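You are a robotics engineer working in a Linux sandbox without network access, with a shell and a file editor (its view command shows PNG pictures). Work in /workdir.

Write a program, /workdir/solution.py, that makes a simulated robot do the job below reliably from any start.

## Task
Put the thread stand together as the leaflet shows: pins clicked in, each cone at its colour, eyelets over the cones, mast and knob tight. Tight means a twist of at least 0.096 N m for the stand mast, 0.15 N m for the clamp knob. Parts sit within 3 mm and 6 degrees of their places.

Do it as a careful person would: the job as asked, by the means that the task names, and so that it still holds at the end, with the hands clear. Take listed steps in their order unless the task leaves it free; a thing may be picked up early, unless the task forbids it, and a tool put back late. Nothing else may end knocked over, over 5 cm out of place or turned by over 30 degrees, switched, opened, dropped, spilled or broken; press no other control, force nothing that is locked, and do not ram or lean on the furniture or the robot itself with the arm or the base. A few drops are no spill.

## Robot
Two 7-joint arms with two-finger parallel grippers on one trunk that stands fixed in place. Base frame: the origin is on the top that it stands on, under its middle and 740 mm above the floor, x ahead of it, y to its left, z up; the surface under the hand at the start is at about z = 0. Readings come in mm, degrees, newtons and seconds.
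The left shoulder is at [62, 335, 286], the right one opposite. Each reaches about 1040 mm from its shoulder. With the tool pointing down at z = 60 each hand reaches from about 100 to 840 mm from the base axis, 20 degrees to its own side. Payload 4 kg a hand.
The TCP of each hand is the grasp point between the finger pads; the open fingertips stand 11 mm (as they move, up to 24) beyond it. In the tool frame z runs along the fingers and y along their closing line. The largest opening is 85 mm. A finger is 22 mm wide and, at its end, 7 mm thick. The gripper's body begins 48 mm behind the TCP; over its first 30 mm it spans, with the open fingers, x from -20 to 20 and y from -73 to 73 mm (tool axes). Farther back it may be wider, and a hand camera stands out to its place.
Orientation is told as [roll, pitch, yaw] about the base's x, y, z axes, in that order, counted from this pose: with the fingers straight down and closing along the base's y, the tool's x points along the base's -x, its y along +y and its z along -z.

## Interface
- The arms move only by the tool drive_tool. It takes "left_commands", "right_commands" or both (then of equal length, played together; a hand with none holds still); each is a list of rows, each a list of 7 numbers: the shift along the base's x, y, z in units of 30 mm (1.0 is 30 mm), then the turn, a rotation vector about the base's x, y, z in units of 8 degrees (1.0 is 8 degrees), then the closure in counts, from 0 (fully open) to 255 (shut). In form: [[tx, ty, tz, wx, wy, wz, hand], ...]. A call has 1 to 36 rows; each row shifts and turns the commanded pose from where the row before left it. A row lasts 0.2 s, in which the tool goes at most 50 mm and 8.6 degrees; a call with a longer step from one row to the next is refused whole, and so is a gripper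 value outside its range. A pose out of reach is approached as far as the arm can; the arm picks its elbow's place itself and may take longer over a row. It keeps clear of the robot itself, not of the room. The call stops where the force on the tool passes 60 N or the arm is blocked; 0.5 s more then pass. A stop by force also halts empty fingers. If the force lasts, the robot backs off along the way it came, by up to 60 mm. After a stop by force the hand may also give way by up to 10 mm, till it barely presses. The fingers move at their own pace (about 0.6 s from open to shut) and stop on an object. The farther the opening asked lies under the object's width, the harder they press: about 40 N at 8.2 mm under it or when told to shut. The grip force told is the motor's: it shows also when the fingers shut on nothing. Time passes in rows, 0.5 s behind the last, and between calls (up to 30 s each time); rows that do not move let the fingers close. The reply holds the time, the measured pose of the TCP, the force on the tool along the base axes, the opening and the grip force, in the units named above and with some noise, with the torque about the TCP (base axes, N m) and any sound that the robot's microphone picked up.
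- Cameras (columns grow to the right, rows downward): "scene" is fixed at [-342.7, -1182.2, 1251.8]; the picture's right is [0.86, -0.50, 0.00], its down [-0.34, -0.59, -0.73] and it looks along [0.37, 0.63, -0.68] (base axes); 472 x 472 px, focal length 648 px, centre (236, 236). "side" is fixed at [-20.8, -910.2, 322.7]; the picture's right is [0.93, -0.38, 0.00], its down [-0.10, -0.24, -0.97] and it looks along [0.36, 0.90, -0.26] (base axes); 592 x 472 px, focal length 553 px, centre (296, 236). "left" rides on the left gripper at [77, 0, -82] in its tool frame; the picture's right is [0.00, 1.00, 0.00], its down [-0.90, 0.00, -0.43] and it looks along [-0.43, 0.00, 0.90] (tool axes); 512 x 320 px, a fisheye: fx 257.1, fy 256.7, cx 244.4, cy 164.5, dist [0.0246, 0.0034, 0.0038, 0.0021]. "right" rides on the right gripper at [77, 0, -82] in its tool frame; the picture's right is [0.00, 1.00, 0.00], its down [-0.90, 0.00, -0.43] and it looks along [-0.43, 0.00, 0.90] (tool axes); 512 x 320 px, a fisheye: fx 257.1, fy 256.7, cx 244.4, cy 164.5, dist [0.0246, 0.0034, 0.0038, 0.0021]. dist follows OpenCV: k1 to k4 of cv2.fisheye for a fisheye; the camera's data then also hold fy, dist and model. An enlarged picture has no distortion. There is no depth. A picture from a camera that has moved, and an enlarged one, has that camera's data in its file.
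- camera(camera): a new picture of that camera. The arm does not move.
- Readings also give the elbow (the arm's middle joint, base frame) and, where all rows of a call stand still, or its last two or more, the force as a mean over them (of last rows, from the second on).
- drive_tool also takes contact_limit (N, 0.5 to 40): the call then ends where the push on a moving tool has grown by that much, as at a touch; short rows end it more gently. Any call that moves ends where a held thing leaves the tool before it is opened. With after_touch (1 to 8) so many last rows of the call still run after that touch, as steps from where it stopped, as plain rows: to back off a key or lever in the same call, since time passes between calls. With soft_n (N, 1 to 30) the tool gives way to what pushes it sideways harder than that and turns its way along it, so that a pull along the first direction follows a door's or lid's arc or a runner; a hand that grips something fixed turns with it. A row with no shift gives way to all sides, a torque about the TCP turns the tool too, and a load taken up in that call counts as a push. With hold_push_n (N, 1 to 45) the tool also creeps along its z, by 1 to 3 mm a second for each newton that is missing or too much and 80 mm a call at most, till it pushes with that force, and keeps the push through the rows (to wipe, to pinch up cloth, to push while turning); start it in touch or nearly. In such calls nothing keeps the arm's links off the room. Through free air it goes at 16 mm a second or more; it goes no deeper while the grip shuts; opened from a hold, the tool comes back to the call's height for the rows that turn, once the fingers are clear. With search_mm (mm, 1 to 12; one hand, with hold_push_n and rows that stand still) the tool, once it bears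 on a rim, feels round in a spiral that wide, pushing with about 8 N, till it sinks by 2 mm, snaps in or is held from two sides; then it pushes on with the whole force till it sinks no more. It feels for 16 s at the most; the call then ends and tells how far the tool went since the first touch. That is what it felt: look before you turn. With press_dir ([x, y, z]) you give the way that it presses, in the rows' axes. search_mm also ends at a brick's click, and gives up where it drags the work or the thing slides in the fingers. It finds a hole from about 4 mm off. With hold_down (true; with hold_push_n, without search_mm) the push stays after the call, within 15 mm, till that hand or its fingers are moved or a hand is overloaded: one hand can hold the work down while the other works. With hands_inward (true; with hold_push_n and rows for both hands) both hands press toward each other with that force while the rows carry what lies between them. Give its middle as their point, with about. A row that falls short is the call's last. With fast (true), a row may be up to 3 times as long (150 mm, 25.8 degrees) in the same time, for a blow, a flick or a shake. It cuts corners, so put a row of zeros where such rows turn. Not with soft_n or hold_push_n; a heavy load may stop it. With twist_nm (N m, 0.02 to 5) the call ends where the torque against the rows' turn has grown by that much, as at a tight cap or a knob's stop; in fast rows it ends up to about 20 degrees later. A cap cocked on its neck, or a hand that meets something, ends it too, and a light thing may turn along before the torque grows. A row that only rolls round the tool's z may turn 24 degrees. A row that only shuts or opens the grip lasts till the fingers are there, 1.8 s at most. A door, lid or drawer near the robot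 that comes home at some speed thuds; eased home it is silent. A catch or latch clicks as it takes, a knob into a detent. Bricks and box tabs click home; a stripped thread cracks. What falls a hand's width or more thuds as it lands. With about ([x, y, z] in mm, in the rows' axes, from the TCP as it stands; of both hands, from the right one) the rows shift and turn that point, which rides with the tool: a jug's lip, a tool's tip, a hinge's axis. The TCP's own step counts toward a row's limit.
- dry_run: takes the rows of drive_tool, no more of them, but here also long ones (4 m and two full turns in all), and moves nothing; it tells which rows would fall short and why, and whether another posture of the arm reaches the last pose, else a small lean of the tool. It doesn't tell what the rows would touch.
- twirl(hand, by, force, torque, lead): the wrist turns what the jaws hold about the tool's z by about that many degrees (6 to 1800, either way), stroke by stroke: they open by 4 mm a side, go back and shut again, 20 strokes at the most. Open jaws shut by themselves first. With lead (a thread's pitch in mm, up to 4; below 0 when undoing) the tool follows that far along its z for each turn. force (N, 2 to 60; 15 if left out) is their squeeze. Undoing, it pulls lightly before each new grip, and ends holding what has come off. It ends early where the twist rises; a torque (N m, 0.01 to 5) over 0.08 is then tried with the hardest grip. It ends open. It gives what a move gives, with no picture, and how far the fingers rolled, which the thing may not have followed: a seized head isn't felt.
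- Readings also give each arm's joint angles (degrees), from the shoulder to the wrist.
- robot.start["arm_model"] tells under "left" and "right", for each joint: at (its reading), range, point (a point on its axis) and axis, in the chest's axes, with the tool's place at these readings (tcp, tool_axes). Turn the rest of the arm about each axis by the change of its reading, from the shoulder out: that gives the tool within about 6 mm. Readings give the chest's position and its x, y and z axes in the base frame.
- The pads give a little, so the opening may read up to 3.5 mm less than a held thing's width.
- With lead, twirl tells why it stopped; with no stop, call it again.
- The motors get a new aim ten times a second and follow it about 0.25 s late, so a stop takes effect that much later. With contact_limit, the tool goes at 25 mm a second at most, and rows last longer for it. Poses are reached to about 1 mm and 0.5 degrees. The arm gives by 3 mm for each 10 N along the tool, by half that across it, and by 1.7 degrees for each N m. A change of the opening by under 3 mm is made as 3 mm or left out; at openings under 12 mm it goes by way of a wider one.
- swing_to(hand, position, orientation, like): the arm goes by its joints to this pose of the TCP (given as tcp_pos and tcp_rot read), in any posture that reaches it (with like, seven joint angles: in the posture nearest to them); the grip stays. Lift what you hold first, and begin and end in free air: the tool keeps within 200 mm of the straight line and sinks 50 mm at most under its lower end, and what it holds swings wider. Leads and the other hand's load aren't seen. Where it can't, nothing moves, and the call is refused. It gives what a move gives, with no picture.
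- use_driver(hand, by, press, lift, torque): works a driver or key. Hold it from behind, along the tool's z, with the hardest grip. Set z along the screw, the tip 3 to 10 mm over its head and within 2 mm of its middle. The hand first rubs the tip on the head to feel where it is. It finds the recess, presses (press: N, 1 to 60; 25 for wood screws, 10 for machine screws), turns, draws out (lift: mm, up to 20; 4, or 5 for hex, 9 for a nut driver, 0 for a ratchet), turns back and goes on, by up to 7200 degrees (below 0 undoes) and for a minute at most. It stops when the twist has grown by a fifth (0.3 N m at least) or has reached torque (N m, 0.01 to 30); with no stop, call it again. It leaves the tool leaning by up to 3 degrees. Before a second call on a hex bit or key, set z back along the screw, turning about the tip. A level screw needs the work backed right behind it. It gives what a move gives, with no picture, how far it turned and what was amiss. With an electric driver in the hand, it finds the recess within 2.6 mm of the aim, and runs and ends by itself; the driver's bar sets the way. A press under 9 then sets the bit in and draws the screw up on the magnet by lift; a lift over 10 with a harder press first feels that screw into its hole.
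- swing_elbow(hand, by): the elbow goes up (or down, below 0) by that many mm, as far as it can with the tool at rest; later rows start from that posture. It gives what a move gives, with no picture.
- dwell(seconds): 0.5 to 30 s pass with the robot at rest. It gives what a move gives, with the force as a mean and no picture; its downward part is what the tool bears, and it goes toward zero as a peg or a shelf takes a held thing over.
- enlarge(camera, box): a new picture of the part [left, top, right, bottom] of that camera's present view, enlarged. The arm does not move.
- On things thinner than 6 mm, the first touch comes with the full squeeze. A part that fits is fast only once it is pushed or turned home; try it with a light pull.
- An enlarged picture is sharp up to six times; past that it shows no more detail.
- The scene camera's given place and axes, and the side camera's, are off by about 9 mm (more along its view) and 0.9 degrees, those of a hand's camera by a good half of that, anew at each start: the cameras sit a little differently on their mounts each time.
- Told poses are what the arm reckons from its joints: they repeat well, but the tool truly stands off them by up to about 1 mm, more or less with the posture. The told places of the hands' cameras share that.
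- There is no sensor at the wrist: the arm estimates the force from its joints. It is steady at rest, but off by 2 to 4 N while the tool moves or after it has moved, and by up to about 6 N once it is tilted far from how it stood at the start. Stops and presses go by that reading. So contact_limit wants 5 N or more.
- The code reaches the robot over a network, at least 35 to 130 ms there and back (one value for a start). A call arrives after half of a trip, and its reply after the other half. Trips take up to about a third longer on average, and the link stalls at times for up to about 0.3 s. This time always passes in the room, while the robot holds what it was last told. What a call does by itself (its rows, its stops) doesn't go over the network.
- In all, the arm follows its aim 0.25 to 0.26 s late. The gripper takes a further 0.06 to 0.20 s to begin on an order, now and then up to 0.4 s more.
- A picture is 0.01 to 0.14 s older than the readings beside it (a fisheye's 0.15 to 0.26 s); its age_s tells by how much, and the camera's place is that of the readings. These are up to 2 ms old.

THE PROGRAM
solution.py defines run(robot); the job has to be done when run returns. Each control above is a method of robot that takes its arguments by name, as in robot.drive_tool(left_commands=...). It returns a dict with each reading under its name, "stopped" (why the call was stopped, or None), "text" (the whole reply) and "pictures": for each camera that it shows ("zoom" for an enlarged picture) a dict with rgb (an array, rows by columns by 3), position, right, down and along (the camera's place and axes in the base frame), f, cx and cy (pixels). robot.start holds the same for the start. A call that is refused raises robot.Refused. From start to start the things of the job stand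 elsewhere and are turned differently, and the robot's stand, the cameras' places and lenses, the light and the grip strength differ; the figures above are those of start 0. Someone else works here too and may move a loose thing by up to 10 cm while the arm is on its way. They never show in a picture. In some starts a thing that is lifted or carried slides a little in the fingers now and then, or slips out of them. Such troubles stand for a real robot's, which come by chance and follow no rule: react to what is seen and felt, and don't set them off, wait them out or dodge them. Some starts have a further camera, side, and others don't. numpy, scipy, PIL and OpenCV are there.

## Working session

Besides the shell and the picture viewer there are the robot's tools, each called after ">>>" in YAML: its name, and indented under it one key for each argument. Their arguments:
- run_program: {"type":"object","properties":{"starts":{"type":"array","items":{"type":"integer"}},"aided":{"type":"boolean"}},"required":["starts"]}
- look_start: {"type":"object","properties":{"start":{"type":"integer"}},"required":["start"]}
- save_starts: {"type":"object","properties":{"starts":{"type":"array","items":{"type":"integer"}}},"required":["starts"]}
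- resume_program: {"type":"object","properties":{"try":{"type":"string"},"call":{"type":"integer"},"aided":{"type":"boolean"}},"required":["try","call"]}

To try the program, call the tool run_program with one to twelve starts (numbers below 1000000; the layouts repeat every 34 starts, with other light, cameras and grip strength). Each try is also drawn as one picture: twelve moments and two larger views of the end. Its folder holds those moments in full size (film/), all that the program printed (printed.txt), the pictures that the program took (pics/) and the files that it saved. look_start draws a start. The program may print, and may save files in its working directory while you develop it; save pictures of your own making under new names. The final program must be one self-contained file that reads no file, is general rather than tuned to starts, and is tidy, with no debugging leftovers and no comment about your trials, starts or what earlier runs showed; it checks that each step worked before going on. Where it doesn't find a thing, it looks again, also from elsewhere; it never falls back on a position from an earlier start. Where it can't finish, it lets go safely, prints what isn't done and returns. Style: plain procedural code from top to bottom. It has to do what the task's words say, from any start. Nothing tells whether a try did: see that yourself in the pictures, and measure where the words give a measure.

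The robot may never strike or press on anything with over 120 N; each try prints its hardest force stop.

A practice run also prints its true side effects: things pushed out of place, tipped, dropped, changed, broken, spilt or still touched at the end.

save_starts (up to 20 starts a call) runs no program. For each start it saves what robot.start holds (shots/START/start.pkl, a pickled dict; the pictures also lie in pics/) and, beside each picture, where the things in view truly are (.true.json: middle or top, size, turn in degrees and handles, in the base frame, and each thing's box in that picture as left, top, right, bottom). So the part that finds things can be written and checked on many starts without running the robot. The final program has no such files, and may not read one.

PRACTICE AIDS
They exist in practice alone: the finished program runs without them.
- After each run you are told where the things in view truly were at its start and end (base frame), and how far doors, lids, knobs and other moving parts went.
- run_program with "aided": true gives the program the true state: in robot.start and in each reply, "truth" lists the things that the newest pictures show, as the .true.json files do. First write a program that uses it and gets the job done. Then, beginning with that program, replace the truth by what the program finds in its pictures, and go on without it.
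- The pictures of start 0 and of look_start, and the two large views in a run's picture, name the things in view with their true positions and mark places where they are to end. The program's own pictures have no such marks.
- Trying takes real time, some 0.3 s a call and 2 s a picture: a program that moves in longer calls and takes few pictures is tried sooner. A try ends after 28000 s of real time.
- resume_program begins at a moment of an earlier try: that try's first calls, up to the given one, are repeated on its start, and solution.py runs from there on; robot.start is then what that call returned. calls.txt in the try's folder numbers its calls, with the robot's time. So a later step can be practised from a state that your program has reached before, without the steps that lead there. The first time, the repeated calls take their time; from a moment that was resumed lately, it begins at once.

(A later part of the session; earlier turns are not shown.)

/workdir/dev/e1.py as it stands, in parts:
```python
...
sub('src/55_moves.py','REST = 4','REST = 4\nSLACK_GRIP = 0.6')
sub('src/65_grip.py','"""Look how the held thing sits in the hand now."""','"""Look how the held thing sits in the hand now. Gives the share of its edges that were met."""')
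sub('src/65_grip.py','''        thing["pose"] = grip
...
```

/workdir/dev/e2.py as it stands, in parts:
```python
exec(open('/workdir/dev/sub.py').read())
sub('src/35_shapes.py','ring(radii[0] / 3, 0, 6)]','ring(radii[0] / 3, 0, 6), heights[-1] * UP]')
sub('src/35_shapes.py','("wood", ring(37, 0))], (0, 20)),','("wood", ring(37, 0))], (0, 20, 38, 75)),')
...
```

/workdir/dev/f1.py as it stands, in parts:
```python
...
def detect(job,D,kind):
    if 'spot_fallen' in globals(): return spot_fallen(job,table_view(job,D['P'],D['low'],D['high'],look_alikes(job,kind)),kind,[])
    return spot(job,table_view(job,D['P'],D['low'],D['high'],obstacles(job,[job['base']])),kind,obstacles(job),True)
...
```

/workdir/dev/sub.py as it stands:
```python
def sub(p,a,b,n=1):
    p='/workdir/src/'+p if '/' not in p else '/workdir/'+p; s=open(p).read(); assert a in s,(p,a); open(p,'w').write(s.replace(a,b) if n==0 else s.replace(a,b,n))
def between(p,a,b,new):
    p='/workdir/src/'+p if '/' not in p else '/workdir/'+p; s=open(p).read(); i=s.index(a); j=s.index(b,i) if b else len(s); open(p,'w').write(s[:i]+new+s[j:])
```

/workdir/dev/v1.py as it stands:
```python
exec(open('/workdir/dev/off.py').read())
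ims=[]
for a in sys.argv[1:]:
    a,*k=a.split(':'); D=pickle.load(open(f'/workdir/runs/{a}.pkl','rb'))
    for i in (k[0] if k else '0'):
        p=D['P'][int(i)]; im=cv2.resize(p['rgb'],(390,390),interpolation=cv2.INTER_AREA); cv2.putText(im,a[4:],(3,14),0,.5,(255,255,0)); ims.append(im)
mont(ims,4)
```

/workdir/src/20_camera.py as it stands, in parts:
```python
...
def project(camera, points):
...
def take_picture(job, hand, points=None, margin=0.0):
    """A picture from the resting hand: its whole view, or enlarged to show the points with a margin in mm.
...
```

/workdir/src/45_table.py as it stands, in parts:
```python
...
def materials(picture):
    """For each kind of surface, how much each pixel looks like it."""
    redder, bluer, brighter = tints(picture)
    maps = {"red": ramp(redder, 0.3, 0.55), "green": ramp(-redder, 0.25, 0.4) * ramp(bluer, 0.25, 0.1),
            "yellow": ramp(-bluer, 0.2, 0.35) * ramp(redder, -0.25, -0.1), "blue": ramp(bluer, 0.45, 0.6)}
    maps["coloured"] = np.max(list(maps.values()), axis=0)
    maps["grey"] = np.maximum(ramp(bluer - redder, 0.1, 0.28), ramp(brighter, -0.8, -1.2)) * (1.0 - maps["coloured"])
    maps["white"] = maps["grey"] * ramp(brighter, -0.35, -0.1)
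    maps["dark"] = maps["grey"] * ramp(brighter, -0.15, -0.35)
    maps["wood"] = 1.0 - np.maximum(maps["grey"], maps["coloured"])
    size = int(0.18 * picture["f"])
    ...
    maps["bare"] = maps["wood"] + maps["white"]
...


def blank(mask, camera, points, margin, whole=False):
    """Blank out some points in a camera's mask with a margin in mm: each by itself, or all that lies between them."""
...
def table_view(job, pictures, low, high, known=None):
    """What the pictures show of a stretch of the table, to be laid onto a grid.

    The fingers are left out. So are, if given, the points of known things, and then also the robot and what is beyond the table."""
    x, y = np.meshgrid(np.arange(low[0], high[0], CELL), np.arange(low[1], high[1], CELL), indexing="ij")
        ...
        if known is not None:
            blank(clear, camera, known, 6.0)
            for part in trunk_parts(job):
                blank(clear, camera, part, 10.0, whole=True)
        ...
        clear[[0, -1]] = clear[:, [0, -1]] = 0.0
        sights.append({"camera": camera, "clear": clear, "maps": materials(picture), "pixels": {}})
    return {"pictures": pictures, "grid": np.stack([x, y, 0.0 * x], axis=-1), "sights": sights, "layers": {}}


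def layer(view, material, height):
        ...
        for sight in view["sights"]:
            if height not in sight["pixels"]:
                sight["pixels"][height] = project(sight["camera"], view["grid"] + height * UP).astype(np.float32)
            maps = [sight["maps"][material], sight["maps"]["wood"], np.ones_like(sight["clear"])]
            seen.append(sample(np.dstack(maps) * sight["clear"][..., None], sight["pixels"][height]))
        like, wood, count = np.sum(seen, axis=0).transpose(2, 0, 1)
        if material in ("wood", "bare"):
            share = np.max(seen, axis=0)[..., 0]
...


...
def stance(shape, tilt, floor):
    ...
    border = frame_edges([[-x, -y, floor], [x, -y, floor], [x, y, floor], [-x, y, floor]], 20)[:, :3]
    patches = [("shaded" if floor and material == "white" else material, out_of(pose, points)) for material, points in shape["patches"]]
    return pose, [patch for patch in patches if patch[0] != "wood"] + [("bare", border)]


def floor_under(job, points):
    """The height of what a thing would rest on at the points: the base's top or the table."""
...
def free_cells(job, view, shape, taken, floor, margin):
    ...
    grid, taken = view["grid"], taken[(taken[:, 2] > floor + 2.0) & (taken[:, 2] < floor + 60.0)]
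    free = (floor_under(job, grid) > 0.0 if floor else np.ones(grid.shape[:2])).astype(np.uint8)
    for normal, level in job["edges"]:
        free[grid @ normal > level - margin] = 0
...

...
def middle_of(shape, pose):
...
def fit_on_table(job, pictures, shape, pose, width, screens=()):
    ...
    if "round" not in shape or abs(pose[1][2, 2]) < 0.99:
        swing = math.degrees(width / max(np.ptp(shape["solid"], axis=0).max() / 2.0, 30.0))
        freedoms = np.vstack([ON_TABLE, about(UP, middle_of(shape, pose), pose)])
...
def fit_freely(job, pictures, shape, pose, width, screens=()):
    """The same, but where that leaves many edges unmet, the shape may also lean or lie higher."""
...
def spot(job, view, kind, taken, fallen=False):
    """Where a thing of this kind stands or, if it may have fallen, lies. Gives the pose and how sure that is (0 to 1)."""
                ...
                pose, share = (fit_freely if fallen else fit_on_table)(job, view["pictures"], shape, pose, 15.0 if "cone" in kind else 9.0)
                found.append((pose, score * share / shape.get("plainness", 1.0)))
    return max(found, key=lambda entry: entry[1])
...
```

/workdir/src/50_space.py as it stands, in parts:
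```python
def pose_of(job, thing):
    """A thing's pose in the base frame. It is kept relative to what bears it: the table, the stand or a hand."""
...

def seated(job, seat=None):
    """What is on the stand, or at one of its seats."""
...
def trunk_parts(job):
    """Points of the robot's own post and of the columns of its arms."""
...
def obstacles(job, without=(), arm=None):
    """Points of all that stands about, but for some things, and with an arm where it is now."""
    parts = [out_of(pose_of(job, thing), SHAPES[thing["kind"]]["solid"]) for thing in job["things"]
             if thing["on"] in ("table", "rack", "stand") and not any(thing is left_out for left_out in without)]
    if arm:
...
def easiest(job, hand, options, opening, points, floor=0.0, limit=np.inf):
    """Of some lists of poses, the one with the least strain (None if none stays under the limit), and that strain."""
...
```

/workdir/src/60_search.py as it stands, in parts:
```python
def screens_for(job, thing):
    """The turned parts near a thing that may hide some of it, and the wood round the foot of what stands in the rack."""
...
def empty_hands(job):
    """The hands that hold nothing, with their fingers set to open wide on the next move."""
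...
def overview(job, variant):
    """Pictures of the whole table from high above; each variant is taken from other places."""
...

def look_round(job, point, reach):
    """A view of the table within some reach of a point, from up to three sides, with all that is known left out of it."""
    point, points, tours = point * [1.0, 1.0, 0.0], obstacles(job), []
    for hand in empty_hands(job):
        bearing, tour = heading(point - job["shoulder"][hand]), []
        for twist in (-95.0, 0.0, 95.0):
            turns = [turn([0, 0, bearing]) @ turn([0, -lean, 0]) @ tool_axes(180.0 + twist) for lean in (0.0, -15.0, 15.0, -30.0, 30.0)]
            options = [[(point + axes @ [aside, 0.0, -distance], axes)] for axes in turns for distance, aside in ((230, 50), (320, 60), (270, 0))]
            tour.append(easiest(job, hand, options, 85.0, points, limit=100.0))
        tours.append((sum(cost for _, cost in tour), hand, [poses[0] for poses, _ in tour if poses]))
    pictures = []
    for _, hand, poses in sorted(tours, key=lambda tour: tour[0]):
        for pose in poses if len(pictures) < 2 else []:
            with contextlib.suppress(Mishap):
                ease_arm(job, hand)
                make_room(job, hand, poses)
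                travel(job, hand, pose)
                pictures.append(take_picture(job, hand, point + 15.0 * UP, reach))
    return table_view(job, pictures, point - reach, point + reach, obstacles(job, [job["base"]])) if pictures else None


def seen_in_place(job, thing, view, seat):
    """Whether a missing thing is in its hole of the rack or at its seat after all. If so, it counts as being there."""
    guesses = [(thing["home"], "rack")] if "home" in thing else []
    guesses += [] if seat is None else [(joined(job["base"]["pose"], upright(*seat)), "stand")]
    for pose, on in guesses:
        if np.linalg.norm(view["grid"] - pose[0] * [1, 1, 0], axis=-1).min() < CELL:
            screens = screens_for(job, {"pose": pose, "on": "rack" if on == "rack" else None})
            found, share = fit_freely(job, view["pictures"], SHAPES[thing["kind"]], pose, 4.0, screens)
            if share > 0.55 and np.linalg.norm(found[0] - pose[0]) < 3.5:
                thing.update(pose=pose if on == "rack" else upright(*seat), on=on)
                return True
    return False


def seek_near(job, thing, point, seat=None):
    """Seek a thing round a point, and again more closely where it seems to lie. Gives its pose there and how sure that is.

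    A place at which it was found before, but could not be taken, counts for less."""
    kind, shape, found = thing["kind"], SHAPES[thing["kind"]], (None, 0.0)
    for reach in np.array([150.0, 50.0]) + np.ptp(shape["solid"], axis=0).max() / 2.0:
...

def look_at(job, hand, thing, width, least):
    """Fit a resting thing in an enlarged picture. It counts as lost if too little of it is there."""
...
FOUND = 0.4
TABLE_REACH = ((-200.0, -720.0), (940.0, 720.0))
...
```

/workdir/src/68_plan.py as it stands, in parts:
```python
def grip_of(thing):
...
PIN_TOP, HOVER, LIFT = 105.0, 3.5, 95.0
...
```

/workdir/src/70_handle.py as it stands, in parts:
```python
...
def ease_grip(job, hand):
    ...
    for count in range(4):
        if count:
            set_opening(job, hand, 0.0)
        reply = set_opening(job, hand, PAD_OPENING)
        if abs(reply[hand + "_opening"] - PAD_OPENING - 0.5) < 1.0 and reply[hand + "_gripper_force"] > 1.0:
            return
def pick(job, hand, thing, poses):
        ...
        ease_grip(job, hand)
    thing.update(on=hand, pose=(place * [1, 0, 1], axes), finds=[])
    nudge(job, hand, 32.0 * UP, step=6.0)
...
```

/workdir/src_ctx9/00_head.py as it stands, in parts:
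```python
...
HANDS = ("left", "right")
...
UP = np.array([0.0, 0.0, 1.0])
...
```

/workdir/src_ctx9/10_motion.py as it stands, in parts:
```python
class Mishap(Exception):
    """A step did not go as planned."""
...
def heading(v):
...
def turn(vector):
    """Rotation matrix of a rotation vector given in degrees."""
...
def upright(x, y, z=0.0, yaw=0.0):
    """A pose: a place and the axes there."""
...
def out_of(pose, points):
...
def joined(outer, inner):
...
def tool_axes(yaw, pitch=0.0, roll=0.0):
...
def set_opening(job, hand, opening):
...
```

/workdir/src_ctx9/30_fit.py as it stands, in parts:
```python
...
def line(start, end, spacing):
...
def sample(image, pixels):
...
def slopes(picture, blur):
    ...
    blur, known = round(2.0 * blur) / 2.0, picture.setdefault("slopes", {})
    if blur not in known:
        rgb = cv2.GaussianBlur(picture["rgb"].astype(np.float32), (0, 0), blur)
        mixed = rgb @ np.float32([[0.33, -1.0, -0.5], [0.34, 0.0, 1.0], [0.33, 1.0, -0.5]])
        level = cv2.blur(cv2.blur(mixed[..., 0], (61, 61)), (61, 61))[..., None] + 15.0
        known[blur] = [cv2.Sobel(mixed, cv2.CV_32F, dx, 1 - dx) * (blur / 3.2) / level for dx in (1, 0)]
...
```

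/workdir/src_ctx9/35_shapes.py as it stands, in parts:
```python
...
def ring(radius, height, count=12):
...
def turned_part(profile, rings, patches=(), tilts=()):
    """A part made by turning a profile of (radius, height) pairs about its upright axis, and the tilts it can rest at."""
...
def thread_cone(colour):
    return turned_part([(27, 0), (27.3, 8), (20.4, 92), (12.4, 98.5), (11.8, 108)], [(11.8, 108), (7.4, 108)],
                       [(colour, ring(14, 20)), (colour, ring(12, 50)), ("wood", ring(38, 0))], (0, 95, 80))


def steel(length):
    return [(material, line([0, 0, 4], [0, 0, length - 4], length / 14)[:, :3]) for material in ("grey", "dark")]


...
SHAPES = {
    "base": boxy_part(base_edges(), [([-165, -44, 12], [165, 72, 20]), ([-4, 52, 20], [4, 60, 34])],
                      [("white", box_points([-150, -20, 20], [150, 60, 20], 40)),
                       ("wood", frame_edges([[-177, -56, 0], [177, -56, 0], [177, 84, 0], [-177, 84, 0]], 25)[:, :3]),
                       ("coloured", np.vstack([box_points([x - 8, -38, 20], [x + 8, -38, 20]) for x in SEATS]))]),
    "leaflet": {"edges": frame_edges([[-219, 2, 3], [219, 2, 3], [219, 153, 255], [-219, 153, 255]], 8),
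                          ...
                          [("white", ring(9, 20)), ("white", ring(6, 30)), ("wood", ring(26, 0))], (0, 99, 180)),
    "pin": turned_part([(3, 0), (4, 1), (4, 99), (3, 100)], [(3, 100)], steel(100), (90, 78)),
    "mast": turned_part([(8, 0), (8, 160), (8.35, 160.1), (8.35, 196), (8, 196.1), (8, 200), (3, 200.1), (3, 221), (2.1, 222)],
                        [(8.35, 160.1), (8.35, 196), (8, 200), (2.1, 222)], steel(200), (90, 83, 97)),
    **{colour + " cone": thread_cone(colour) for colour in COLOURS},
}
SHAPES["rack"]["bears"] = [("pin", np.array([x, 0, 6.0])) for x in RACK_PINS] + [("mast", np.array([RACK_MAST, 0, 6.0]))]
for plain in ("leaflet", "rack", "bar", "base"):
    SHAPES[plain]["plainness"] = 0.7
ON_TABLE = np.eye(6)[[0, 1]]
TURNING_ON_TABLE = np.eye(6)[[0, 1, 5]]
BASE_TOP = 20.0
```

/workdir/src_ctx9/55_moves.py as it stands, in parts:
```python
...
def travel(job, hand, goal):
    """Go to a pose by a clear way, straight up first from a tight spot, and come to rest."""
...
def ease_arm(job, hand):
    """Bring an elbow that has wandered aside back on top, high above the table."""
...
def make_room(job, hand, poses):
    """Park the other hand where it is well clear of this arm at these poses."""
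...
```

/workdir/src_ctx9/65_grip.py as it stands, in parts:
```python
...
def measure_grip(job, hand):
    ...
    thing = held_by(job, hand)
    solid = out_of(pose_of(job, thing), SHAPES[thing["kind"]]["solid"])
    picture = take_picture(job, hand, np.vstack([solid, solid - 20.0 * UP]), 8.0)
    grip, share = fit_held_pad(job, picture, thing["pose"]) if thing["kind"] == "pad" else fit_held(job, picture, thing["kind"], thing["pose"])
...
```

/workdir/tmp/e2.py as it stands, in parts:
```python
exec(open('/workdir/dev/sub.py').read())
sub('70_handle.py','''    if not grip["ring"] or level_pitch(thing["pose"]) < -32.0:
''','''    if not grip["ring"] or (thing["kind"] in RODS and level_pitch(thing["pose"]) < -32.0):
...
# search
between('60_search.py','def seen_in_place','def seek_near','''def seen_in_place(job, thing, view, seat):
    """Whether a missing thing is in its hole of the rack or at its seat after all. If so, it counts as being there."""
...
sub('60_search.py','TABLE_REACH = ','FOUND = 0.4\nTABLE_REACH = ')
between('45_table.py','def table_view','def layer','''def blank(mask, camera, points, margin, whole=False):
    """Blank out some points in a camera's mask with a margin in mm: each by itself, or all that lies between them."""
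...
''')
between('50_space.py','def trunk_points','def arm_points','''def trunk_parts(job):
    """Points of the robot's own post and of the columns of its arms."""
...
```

View /workdir/tmp/m.png

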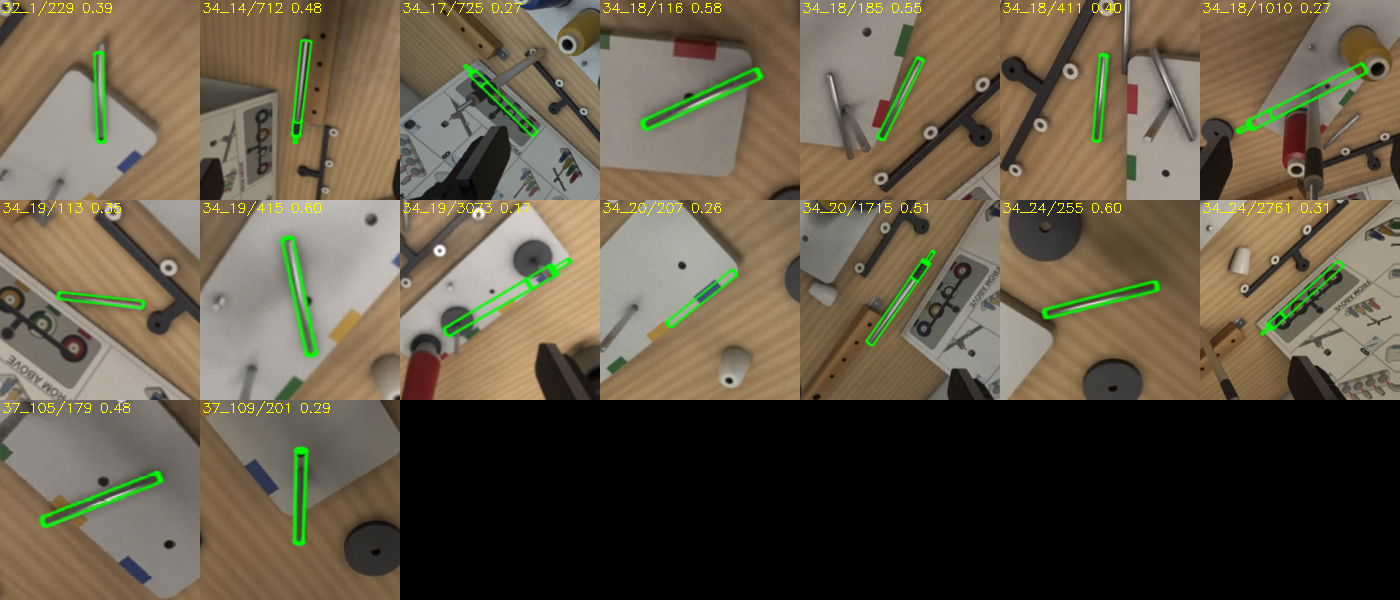

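```bash
cd /workdir && python3 - <<'EOF'
exec(open('/workdir/dev/sub.py').read())
# memory
sub('45_table.py','''            if height not in sight["pixels"]:
                sight["pixels"][height] = project(sight["camera"], view["grid"] + height * UP).astype(np.float32)
            maps = [sight["maps"][material], sight["maps"]["wood"], np.ones_like(sight["clear"])]
            seen.append(sample(np.dstack(maps) * sight["clear"][..., None], sight["pixels"][height]))
''','''            maps = [sight["maps"][material], sight["maps"]["wood"], np.ones_like(sight["clear"])]
            pixels = project(sight["camera"], view["grid"] + height * UP)
            seen.append(sample(np.dstack(maps) * sight["clear"][..., None], pixels))
''')
sub('45_table.py',', "maps": materials(picture), "pixels": {}})',', "maps": materials(picture)})')
sub('30_fit.py','''    if blur not in known:
        rgb''','''    if blur not in known:
        if len(known) > 1:
            known.clear()
        rgb''')
sub('45_table.py','''    maps["coloured"] = np.max(''','''    shine = np.ones((1 + 2 * int(0.025 * picture["f"]),) * 2, np.uint8)
    maps = {colour: cv2.morphologyEx(values, cv2.MORPH_CLOSE, shine) for colour, values in maps.items()}
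    maps["coloured"] = np.max(''')
sub('35_shapes.py','steel(100), (90, 78))','steel(100), (0, 90, 78))')
sub('35_shapes.py','steel(200), (90, 83, 97))','steel(200), (0, 90, 83, 97))')
sub('35_shapes.py','''[(colour, ring(14, 20)), (colour, ring(12, 50)), ("wood", ring(38, 0))], (0, 95, 80))''','''[(colour, ring(14, 20)), (colour, ring(12, 50)), (colour, ring(8, 80)), ("wood", ring(38, 0))], (0, 95, 80))''')
between('60_search.py','def look_round(','def look_at(','''def look_round(job, point, reach):
    """Pictures of what is within some reach of a point, from up to three sides."""
    points, tours, pictures = obstacles(job), [], []
    for hand in empty_hands(job):
        bearing, tour = heading(point - job["shoulder"][hand]), []
        for twist in (-95.0, 0.0, 95.0):
            turns = [turn([0, 0, bearing]) @ turn([0, -lean, 0]) @ tool_axes(180.0 + twist) for lean in (0.0, -15.0, 15.0, -30.0, 30.0)]
            options = [[(point + axes @ [aside, 0.0, -distance], axes)] for axes in turns for distance, aside in ((215, 50), (305, 60), (255, 0))]
            tour.append(easiest(job, hand, options, 85.0, points, limit=100.0))
        tours.append((sum(cost for _, cost in tour), hand, [poses[0] for poses, _ in tour if poses]))
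    for _, hand, poses in sorted(tours, key=lambda tour: tour[0]):
        for pose in poses if len(pictures) < 2 else []:
            with contextlib.suppress(Mishap):
                ease_arm(job, hand)
                make_room(job, hand, poses)
                travel(job, hand, pose)
                pictures.append(take_picture(job, hand, point, reach))
    return pictures


def seen_in_place(job, thing, seat):
    """Whether a missing thing is at its seat or in its hole of the rack after all. If so, it counts as being there."""
    shape = SHAPES[thing["kind"]]
    guesses = [(joined(job["base"]["pose"], upright(*seat)), "stand")] if seat is not None and thing.get("taken") else []
    guesses += [(thing["home"], "rack")] if "home" in thing and math.dist(thing["home"][0][:2], thing["pose"][0][:2]) < 30.0 else []
    for pose, on in guesses:
        pictures = look_round(job, middle_of(shape, pose), 25.0 + shape["size"] / 2.0)
        screens = screens_for(job, {"pose": pose, "on": "rack" if on == "rack" else None})
        found, share = fit_freely(job, pictures, shape, pose, 4.0, screens)
        if share > 0.55 and math.dist(found[0][:2], pose[0][:2]) < 3.5:
            thing.update(pose=pose if on == "rack" else upright(*seat), on=on)
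            return True
    return False


def look_alikes(job, kind):
    """Points of the known things that a lost one could be taken for. A cone's colour is only met on the leaflet."""
    return obstacles(job, [thing for thing in job["things"] if thing is job["base"] or ("cone" in kind and thing["kind"] != "leaflet")])


def spot_lost(job, view, kind, tried=()):
    """Where a lost thing is in a view, away from the poses that were tried, and how sure that is."""
    taken = [out_of(pose, SHAPES[kind]["solid"]) for pose in tried]
    return spot(job, view, kind, np.vstack(taken + [obstacles(job, job["things"][1:])]), kind != "base")


def seek_near(job, thing, point):
    """Seek a thing round a point, and again more closely where it seems to lie. Gives its pose there and how sure that is.

    A place at which it was found before, but could not be taken, counts for less."""
    kind, shape, found = thing["kind"], SHAPES[thing["kind"]], (None, 0.0)
    point = np.r_[point[:2], BASE_TOP]
    for reach in np.array([150.0, 50.0]) + shape["size"] / 2.0:
        pictures = look_round(job, point, reach)
        if not pictures:
            break
        rivals = [spot_lost(job, table_view(job, pictures, point - reach, point + reach, look_alikes(job, kind)), kind)]
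        if found[0]:
            pose, share = fit_freely(job, pictures, shape, found[0], 5.0)
            rivals.append((pose, min((found[1] + share) / 2.0, share)))
        found = max(rivals, key=lambda entry: entry[1])
        if found[1] < 0.15:
            break
        point = middle_of(shape, found[0])
        if found[1] > 0.85 and found[0][1][2, 2] > 0.999:
            break
    return found[0], found[1] * 0.75 ** sum(np.linalg.norm(point - place) < 15.0 for place in thing.get("finds", []))


def find_again(job, thing, seat=None):
    """Seek a thing that is not where it was: round its last place first, then all over the table from new places."""
    kind, shape = thing["kind"], SHAPES[thing["kind"]]
    finds = [(None, 0.0) if thing["pose"] is None else seek_near(job, thing, middle_of(shape, thing["pose"]))]
    if finds[0][1] < 0.7 and thing["pose"] is not None and seen_in_place(job, thing, seat):
        return
    for _ in range(2):
        if max(sure for _, sure in finds) > FOUND:
            break
        job["overviews"] += 1
        view = table_view(job, overview(job, job["overviews"]), *TABLE_REACH, look_alikes(job, kind))
        tried = [pose for pose, sure in finds if sure > 0.15]
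        for _ in range(2):
            pose, sure = spot_lost(job, view, kind, tried)
            if sure < 0.2 or finds[-1][1] > FOUND:
                break
            finds.append(seek_near(job, thing, middle_of(shape, pose)))
            tried.append(pose)
    pose, sure = max(finds, key=lambda entry: entry[1])
    if sure < 0.15:
        raise Mishap(f"the {kind} is not to be found")
    thing.update(pose=pose, on="table", finds=thing.get("finds", []) + [middle_of(shape, pose)])


''')
sub('35_shapes.py','''for plain in ("leaflet", "rack", "bar", "base"):
    SHAPES[plain]["plainness"] = 0.7
''','''for name, outline in SHAPES.items():
    outline.update(size=np.ptp(outline["solid"], axis=0).max(), plainness=1.0 if "round" in outline else 0.7)
''')
sub('45_table.py','shape.get("plainness", 1.0)','shape["plainness"]')
sub('45_table.py','max(np.ptp(shape["solid"], axis=0).max() / 2.0, 30.0)','max(shape["size"] / 2.0, 30.0)')
sub('70_handle.py','pose=(place * [1, 0, 1], axes), finds=[])','pose=(place * [1, 0, 1], axes), taken=True, finds=[])')
sub('70_handle.py','''        if count:
            set_opening(job, hand, 0.0)
''','''        if count:
            set_opening(job, hand, 64.0)
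            set_opening(job, hand, 0.0)
''')
sub('dev/f1.py',"if 'spot_fallen' in globals(): return spot_fallen(job,table_view(job,D['P'],D['low'],D['high'],look_alikes(job,kind)),kind,[])","return spot_lost(job,table_view(job,D['P'],D['low'],D['high'],look_alikes(job,kind)),kind)")
EOF
timeout 560 python3 dev/f1.py :pin :mast cone
```

```text
32_1/229 [301, -86, 22] t96 0.39 8s; 34_14/712 [525, -223, 19] t97 0.48 16s; 34_17/525 [370, 617, 27] t95 0.79 3s; 34_17/650 [360, -36, 74] t0 0.81 6s; 34_17/725 [570, -14, 19] t83 0.29 19s; 34_18/116 [353, -117, 23] t90 0.58 8s; 34_18/185 [396, -66, 3] t90 0.55 8s; 34_18/411 [411, -59, 3] t90 0.40 9s; 34_18/1010 [301, -65, 131] t0 0.78 20s; 34_19/113 [474, 36, 3] t90 0.35 8s; 34_19/415 [284, 42, 23] t90 0.60 8s; 34_19/3073 [543, -96, 19] t83 0.29 21s; 34_20/207 [232, -76, 17] t90 0.26 8s; 34_20/1064 [423, 165, 33] t102 0.74 9s; 34_20/1715 [482, -91, 8] t90 0.51 19s; 34_24/255 [359, -129, 3] t90 0.60 8s; 34_24/2478 [598, 585, 27] t95 0.84 3s; 34_24/2559 [458, 425, 27] t95 0.82 3s; 34_24/2761 [548, 51, 19] t83 0.32 20s; 37_105/179 [306, -70, 23] t90 0.48 8s; 37_109/201 [296, -29, 70] t0 0.76 8s; 37_111/649 [453, 133, 27] t95 0.83 7s
```

View /workdir/tmp/m.png

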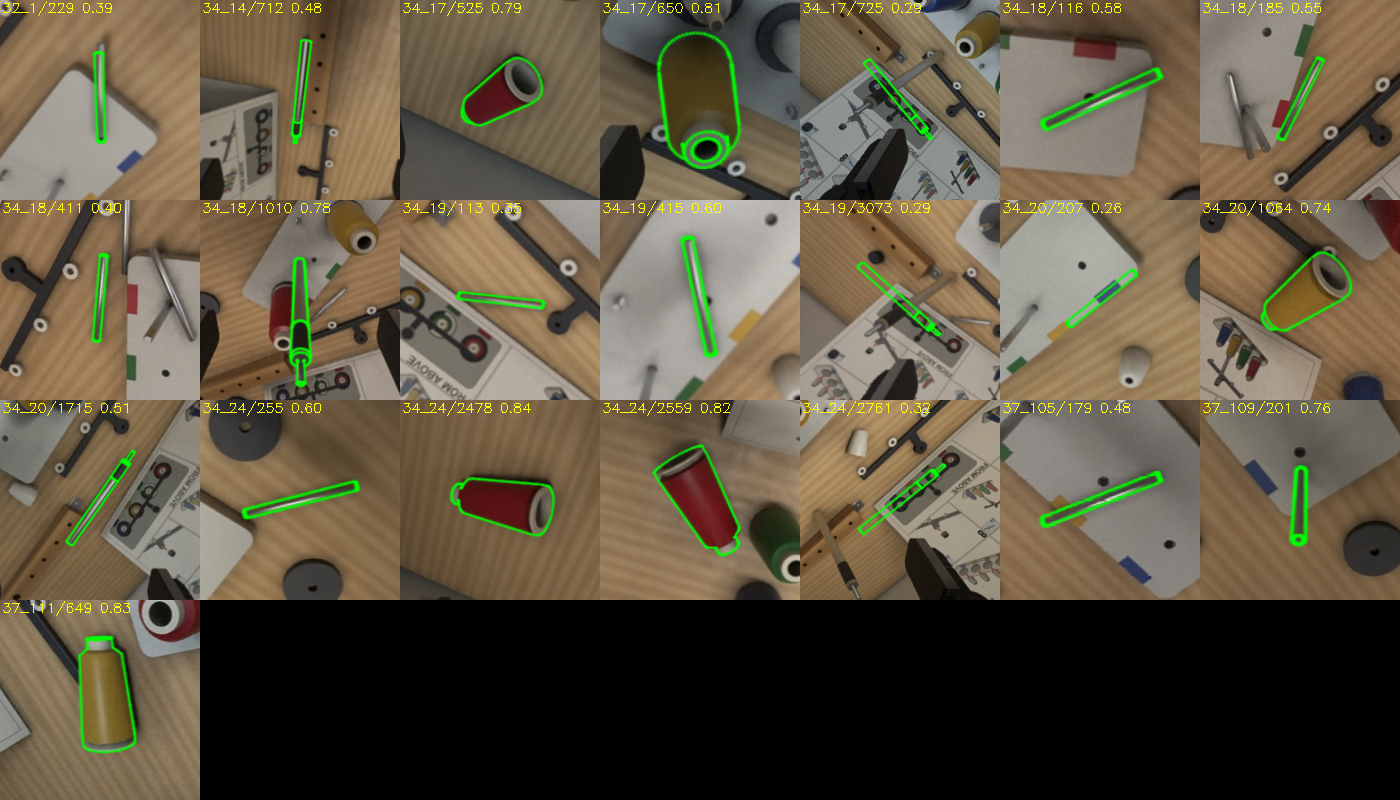

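```bash
cd /workdir && python3 dev/v1.py 034_start17/view725:012 034_start19/view3073:012 034_start24/view2761:01; for s in 17 19 24; do grep "DROP mast" runs/034_start$s/log.txt; grep "spot rack" runs/034_start$s/log.txt | tail -1; done
```

```text
[712 1216] DROP mast [362.   56.5 172.3]
[89 122] spot rack (array([ 495.3, -109.3,    0. ]), -90, 0) 0.87 cpu 4
[3054 5733] DROP mast [372.4  33.9 134.6]
[89 125] spot rack (array([ 445.5, -110.1,    0. ]), -90, 0) 0.86 cpu 4
[2750 5964] DROP mast [383.1 -26.3 149.7]
[86 117] spot rack (array([495.1, -59.6,   0. ]), -90, 0) 0.83 cpu 4
```

View /workdir/tmp/m.png

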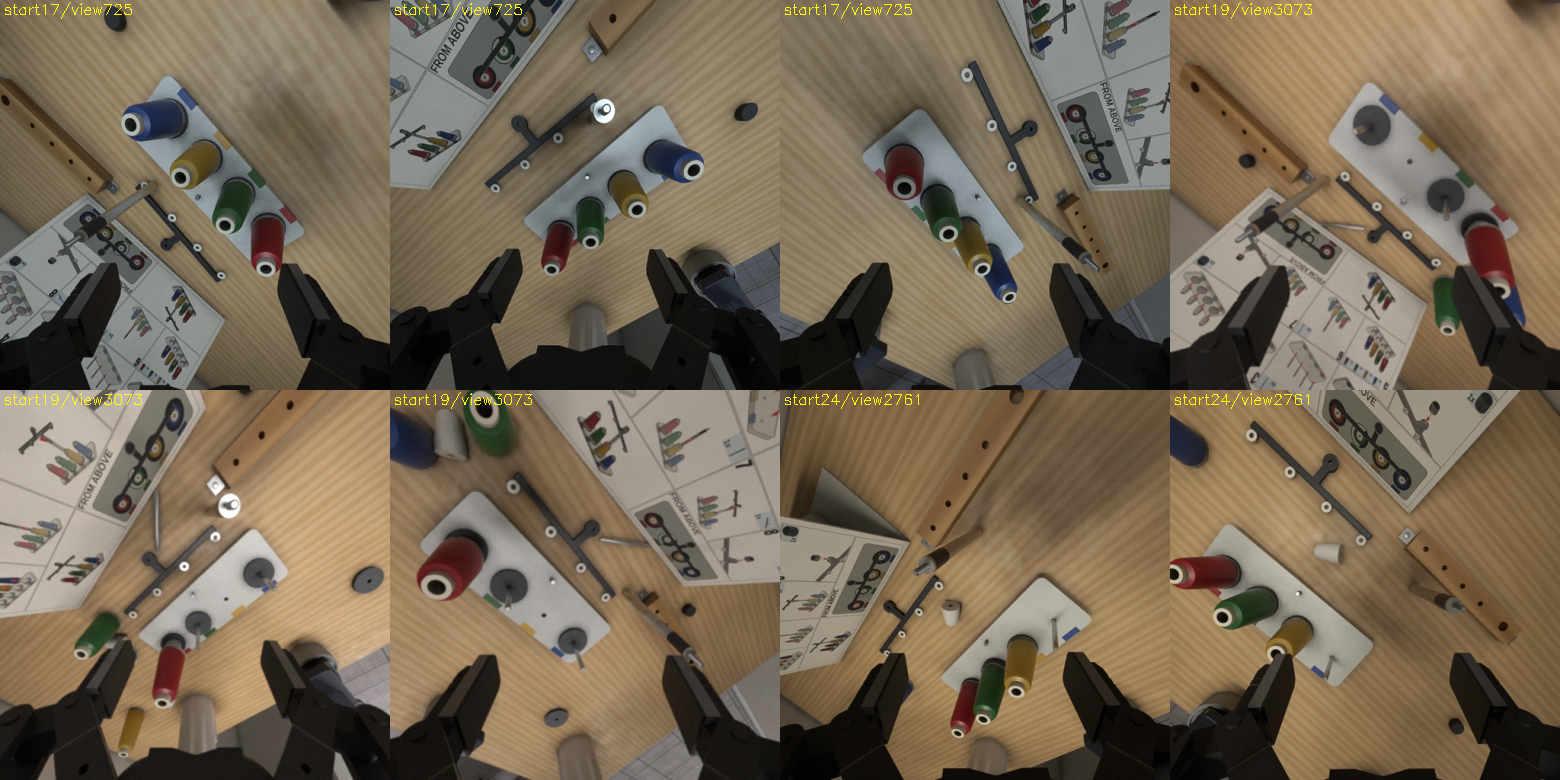

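```bash
cd /workdir && python3 - <<'EOF'
exec(open('/workdir/dev/sub.py').read())
sub('35_shapes.py','''def steel(length):
    return [(material, line([0, 0, 4], [0, 0, length - 4], length / 14)[:, :3]) for material in ("grey", "dark")]
''','''def steel_rod(profile, rings, head, tilts):
    """A polished rod. Standing on the table it mirrors the wood, so that only its head shows its own colour."""
    shaft = line([0, 0, 4], [0, 0, 0.93 * profile[-1][1]], profile[-1][1] / 14)[:, :3]
    return dict(turned_part(profile, rings, head + [("wood", ring(16, 0))], tilts), fallen=[("grey", shaft), ("dark", shaft)])
''')
between('35_shapes.py','    "pin": turned_part(','    **{colour','''    "pin": steel_rod([(3, 0), (4, 1), (4, 99), (3, 100)], [(3, 100)], [("grey", np.array([[0, 0, 100]]))], (0, 90, 78)),
    "mast": steel_rod([(8, 0), (8, 160), (8.35, 160.1), (8.35, 196), (8, 196.1), (8, 200), (3, 200.1), (3, 221), (2.1, 222)],
                      [(8.35, 160.1), (8.35, 196), (8, 200), (2.1, 222)],
                      [("grey", line([0, 0, 164], [0, 0, 204], 8)[:, :3])], (0, 90, 83, 97)),
''')
sub('45_table.py','for material, points in shape["patches"]]\n    return pose,','for material, points in shape.get("fallen", shape["patches"])]\n    return pose,')
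sub('45_table.py','''    The fingers are left out. So are, if given, the points of known things, and then also the robot and what is beyond the table."""''','''    The fingers are left out. So are, if given, some known things, and then also the robot and what is beyond the table."""''')
sub('45_table.py','''            blank(clear, camera, known, 6.0)
''','''            for thing in known:
                blank(clear, camera, solid_of(job, thing), 6.0, whole=thing["kind"] != "bar")
''')
sub('45_table.py','''    free = (floor_under(job, grid) > 0.0 if floor else np.ones(grid.shape[:2])).astype(np.uint8)
''','''    free = (floor_under(job, grid) == floor if job["base"]["on"] else np.ones(grid.shape[:2])).astype(np.uint8)
''')
sub('50_space.py','''def seated(job''','''def solid_of(job, thing):
    return out_of(pose_of(job, thing), SHAPES[thing["kind"]]["solid"])


def seated(job''')
sub('50_space.py','''    parts = [out_of(pose_of(job, thing), SHAPES[thing["kind"]]["solid"]) for thing in job["things"]
''','''    parts = [solid_of(job, thing) for thing in job["things"]
''')
sub('65_grip.py','''    solid = out_of(pose_of(job, thing), SHAPES[thing["kind"]]["solid"])
''','''    solid = solid_of(job, thing)
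''')
between('60_search.py','def look_alikes(','def seek_near(','''def spot_lost(job, pictures, low, high, kind, tried=()):
    """Where a lost thing is on a stretch of the table, away from the poses that were tried, and how sure that is.

    Known things that it could be taken for are left out of the pictures. A cone's colour is only met on the leaflet."""
    known = [thing for thing in job["things"] if thing["on"] not in (None, *HANDS) and thing is not job["base"]
             and ("cone" not in kind or thing["kind"] == "leaflet")]
    taken = np.vstack(trunk_parts(job) + [out_of(pose, SHAPES[kind]["solid"]) for pose in tried])
    return spot(job, table_view(job, pictures, low, high, known), kind, taken, kind != "base")


''')
sub('60_search.py','spot_lost(job, table_view(job, pictures, point - reach, point + reach, look_alikes(job, kind)), kind)','spot_lost(job, pictures, point - reach, point + reach, kind)')
sub('60_search.py','''        view = table_view(job, overview(job, job["overviews"]), *TABLE_REACH, look_alikes(job, kind))
        tried = [pose for pose, sure in finds if sure > 0.15]
''','''        pictures, tried = overview(job, job["overviews"]), [pose for pose, sure in finds if sure > 0.15]
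''')
sub('60_search.py','spot_lost(job, view, kind, tried)','spot_lost(job, pictures, *TABLE_REACH, kind, tried)')
sub('dev/f1.py',"return spot_lost(job,table_view(job,D['P'],D['low'],D['high'],look_alikes(job,kind)),kind)","return spot_lost(job,D['P'],D['low'],D['high'],kind)")
EOF
timeout 580 python3 dev/f1.py :pin :mast insert
```

```text
32_1/229 [301, -86, 22] t96 0.40 9s; 34_14/437 [209, 104, 22] t0 0.78 5s; 34_14/571 [242, 256, 18] t97 0.66 5s; 34_14/712 [528, -223, 8] t90 0.46 18s; 34_17/725 [404, -13, 111] t0 0.43 20s; 34_18/116 [353, -117, 23] t90 0.57 9s; 34_18/185 [396, -66, 3] t90 0.55 8s; 34_18/411 [411, -59, 3] t90 0.41 8s; 34_18/853 [358, 121, 22] t0 0.93 4s; 34_18/1010 [301, -65, 131] t0 0.74 20s; 34_19/113 [474, 36, 3] t90 0.32 8s; 34_19/415 [284, 42, 23] t90 0.60 8s; 34_19/1798 [298, 216, 43] t11 0.31 5s; 34_19/1971 [325, 224, 37] t99 0.23 4s; 34_19/2337 [171, 245, 22] t0 0.79 3s; 34_19/3073 [420, -45, 111] t0 0.82 21s; 34_20/207 [232, -76, 17] t90 0.28 9s; 34_20/940 [342, -151, 17] t99 0.62 5s; 34_20/1715 [482, -91, 8] t90 0.51 19s; 34_24/255 [359, -129, 3] t90 0.62 8s; 34_24/2339 [162, 311, 22] t0 0.87 3s; 34_24/2403 [385, 55, 17] t99 0.78 5s; 34_24/2761 [437, -96, 111] t0 0.82 19s; 37_105/179 [305, -71, 23] t90 0.55 8s; 37_109/201 [296, -29, 70] t0 0.76 8s
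```

View /workdir/tmp/m.png

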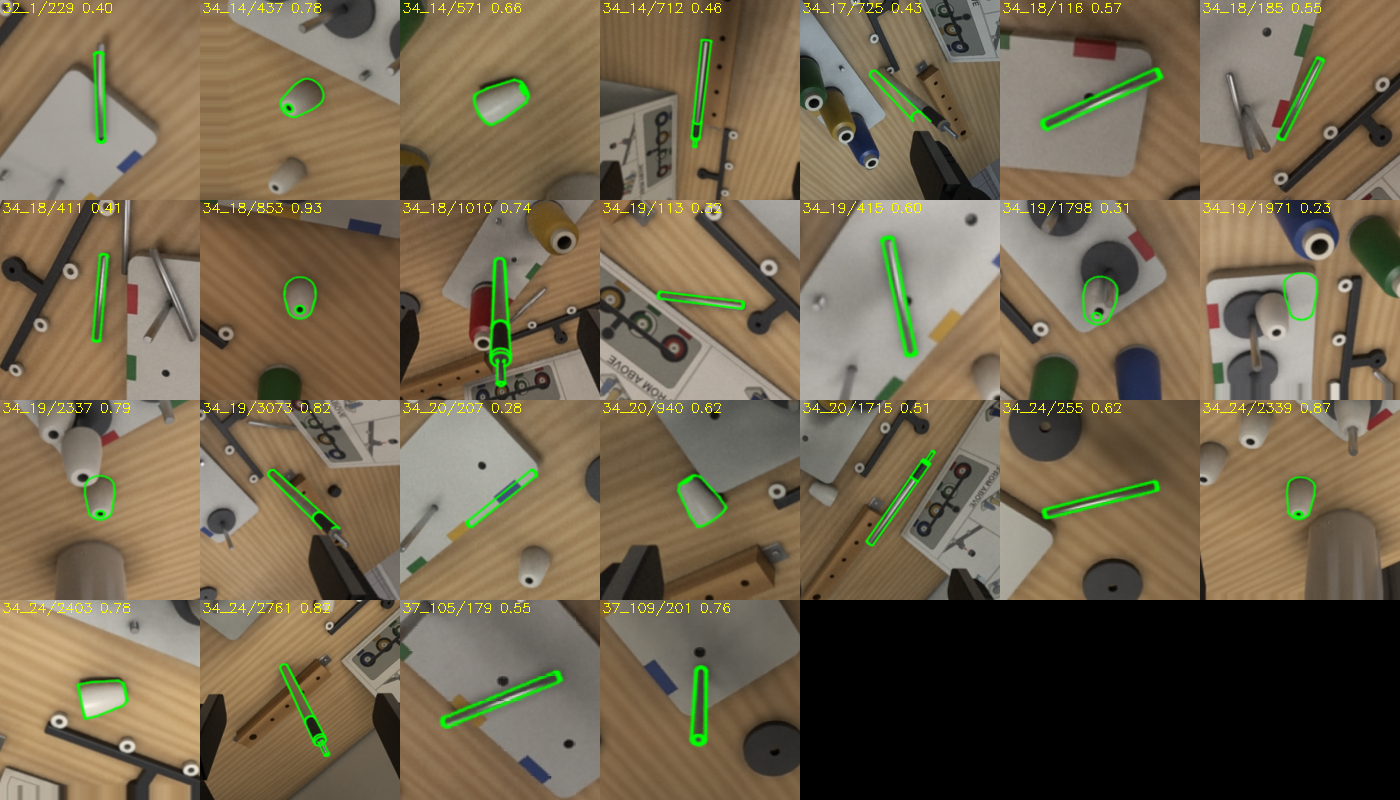

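```bash
cd /workdir && python3 - <<'EOF'
exec(open('/workdir/dev/sub.py').read())
between('60_search.py','def seen_in_place(','def spot_lost(','''def seen_in_place(job, thing, seat):
    """Whether a missing thing is at its seat, perched on the pin there, or still in the rack. If so, it counts as being there."""
    shape, guesses = SHAPES[thing["kind"]], []
    if seat is not None and thing.get("taken"):
        guesses.append((joined(job["base"]["pose"], upright(*seat)), "stand"))
        if grip_of(thing)["entry"] == PIN_TOP:
            guesses.append((joined(job["base"]["pose"], upright(*seat[:2], PIN_TOP)), "table"))
    if "home" in thing and math.dist(thing["home"][0][:2], thing["pose"][0][:2]) < 30.0:
        guesses.append((thing["home"], "rack"))
    for pose, on in guesses:
        pictures = look_round(job, middle_of(shape, pose), 25.0 + shape["size"] / 2.0)
        screens = screens_for(job, {"pose": pose, "on": "rack" if on == "rack" else None})
        found, share = fit_freely(job, pictures, shape, pose, 5.0, screens)
        if share > 0.55 and (on == "table" or math.dist(found[0][:2], pose[0][:2]) < 3.5):
            thing.update(pose={"stand": upright(*seat), "table": found, "rack": pose}[on] if seat is not None else pose, on=on)
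            return True
    return False


''')
sub('60_search.py','''            thing.update(pose={"stand": upright(*seat), "table": found, "rack": pose}[on] if seat is not None else pose, on=on)
''','''            thing.update(pose=upright(*seat) if on == "stand" else pose if on == "rack" else found, on=on)
''')
EOF
dev/L 037_start107 | grep -v -E "dry_r|swing" | sed -n '/pin at the red/,$p' | grep -E "=====|plan|PICK|PRINT|PUT|found|ring|held|over" | head -40 | cut -c1-140;  dev/L 037_start107 | grep -B12 -m1 "no clear way" | cut -c1-250
```

```text
[87 120] ===== the pin at the red mark
[87 120] plan pin seat 5.8 right cpu 0
[87 120] plan pin seat 9.1 right cpu 0
[87 120] plan pin seat 26.8 left cpu 0
[87 120] plan pin seat 51.6 left cpu 1
[87 120] PICK pin right [239.9 -145.7 6. ] yaw,pitch [180. -0.]
[102 146] held pin [0.3 -0.3 87.8] d [0.1 -0.3 -0.2] tilt 0.4 share 0.91 true off [0.9 -0.8 0.1] tilt 0
[106 153] held pin [0.2 -0.1 87.5] d [-0.1 0.2 -0.3] tilt 0.1 share 1.00 true off [1.3 -0.9 -0.3] tilt 0
[108 157] fit ring [502.3 20.9 19.7] 0.0 d [-0.5 0.1 0. ] share 1.00
[109 158] over [502.3 20.9 19.7]
[379 553] PRINT the pin at the red mark: the pin does not go on
[384 557] held pin [1.2 0. 96.7] d [1. 0.1 9.2] tilt 0.9 share 0.96 true off [1.6 -1.3 -1.1] tilt 1
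[386 561] fit ring [502.8 20.7 19.8] 0.0 d [0. 0.1 0. ] share 0.97
[387 562] over [502.8 20.7 19.8]
[400 584] ===== the pin at the green mark
[400 584] plan pin seat 8.8 right cpu 0
[400 584] plan pin seat 26.7 left cpu 0
[400 584] plan pin seat 50.2 left cpu 1
[400 584] PICK pin right [194.9 -145.6 6. ] yaw,pitch [180. -0.]
[413 612] held pin [0.6 -0.2 87.3] d [0.6 -0.2 -0.4] tilt 0.3 share 0.94 true off [0.2 -0. 0.1] tilt 0
[421 612] PRINT the pin at the green mark: the right hand has no clear way
[429 612] PRINT the pin at the green mark: the right hand has no clear way
[437 612] PRINT the pin at the green mark: the right hand has no clear way
[445 612] PRINT the pin at the green mark: the right hand has no clear way
[453 612] PRINT the pin at the green mark: the right hand has no clear way
[461 612] PRINT the pin at the green mark: the right hand has no clear way
[469 612] PRINT the pin at the green mark: the right hand has no clear way
[477 612] PRINT the pin at the green mark: the right hand has no clear way
[477 612] ===== clearing the hands
[481 650] ===== clearing the hands
[481 650] PUT DOWN right
[484 657] held pin [0.7 -0.1 87.4] d [0. 0.1 0.1] tilt 0.4 share 0.96 true off [1.4 -0.6 -0.4] tilt 0
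[487 660] held pin [0.7 -0.2 87.4] d [0.1 -0. -0. ] tilt 0.2 share 0.94 true off [1.7 -1. -0.1] tilt 0
[492 678] PRINT not done: the pin at the green mark, the pin at the yellow mark, the pin at the blue mark, the pad at the red mark, the pad 
[406 599] fit pin [194.1 -145.5 6. ] 179.9 d [-0.5 0.1 0. ] share 0.79
[407 602] drive r [193.8 -144.9 93.8] [0. 0. -180.] F[-0.5 -0.3 -0.6] op 27.6/0.0 q[34, 16, -22, 141, 15, 23, -71] []
[413 612] held pin [0.6 -0.2 87.3] d [0.6 -0.2 -0.4] tilt 0.3 share 0.94 true off [0.2 -0. 0.1] tilt 0
[413 612] picked r [194.5 -146.3 189.4] [0. -0.1 -179.9] F[-0.5 -1.4 1.6] op 7.9/41.3 q[25, 0, -27, 131, 0, 48, -52]
[414 612] dry_r r [194.5 -146.3 189.4] [0. -0.1 -179.9] F[-0.5 -1.4 1.6] op 7.9/41.3 q[25, 0, -27, 131, 0, 48, -52] ['right hand would fall short: row 5, 6, 7, 8 (row 5: the arm would meet t
[415 612] dry_r r [194.5 -146.3 189.4] [0. -0.1 -179.9] F[-0.5 -1.4 1.6] op 7.9/41.3 q[25, 0, -27, 131, 0, 48, -52] ['right hand would fall short: row 6, 7, 8, 9 (row 6: the arm would meet t
[416 612] dry_r r [194.5 -146.3 189.4] [0. -0.1 -179.9] F[-0.5 -1.4 1.6] op 7.9/41.3 q[25, 0, -27, 131, 0, 48, -52] ['right hand would fall short: row 12, 13, 14 (row 12: the arm would meet 
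[417 612] dry_r r [194.5 -146.3 189.4] [0. -0.1 -179.9] F[-0.5 -1.4 1.6] op 7.9/41.3 q[25, 0, -27, 131, 0, 48, -52] ['right hand would fall short: row 5, 6, 7 (row 5: the arm would meet the 
[418 612] dry_r r [194.5 -146.3 189.4] [0. -0.1 -179.9] F[-0.5 -1.4 1.6] op 7.9/41.3 q[25, 0, -27, 131, 0, 48, -52] ['right hand would fall short: row 6, 7, 8, 9 (row 6: the arm would meet t
[419 612] dry_r r [194.5 -146.3 189.4] [0. -0.1 -179.9] F[-0.5 -1.4 1.6] op 7.9/41.3 q[25, 0, -27, 131, 0, 48, -52] ['right hand would fall short: row 13, 14, 15 (row 13: the arm would meet 
[420 612] dry_r r [194.5 -146.3 189.4] [0. -0.1 -179.9] F[-0.5 -1.4 1.6] op 7.9/41.3 q[25, 0, -27, 131, 0, 48, -52] ['right hand would fall short: row 6, 7, 8 (row 6: the arm would meet the 
[421 612] dry_r r [194.5 -146.3 189.4] [0. -0.1 -179.9] F[-0.5 -1.4 1.6] op 7.9/41.3 q[25, 0, -27, 131, 0, 48, -52] ['right hand would fall short: row 8, 9, 10, 11 (row 8: the arm would meet
[421 612] PRINT the pin at the green mark: the right hand has no clear way
```

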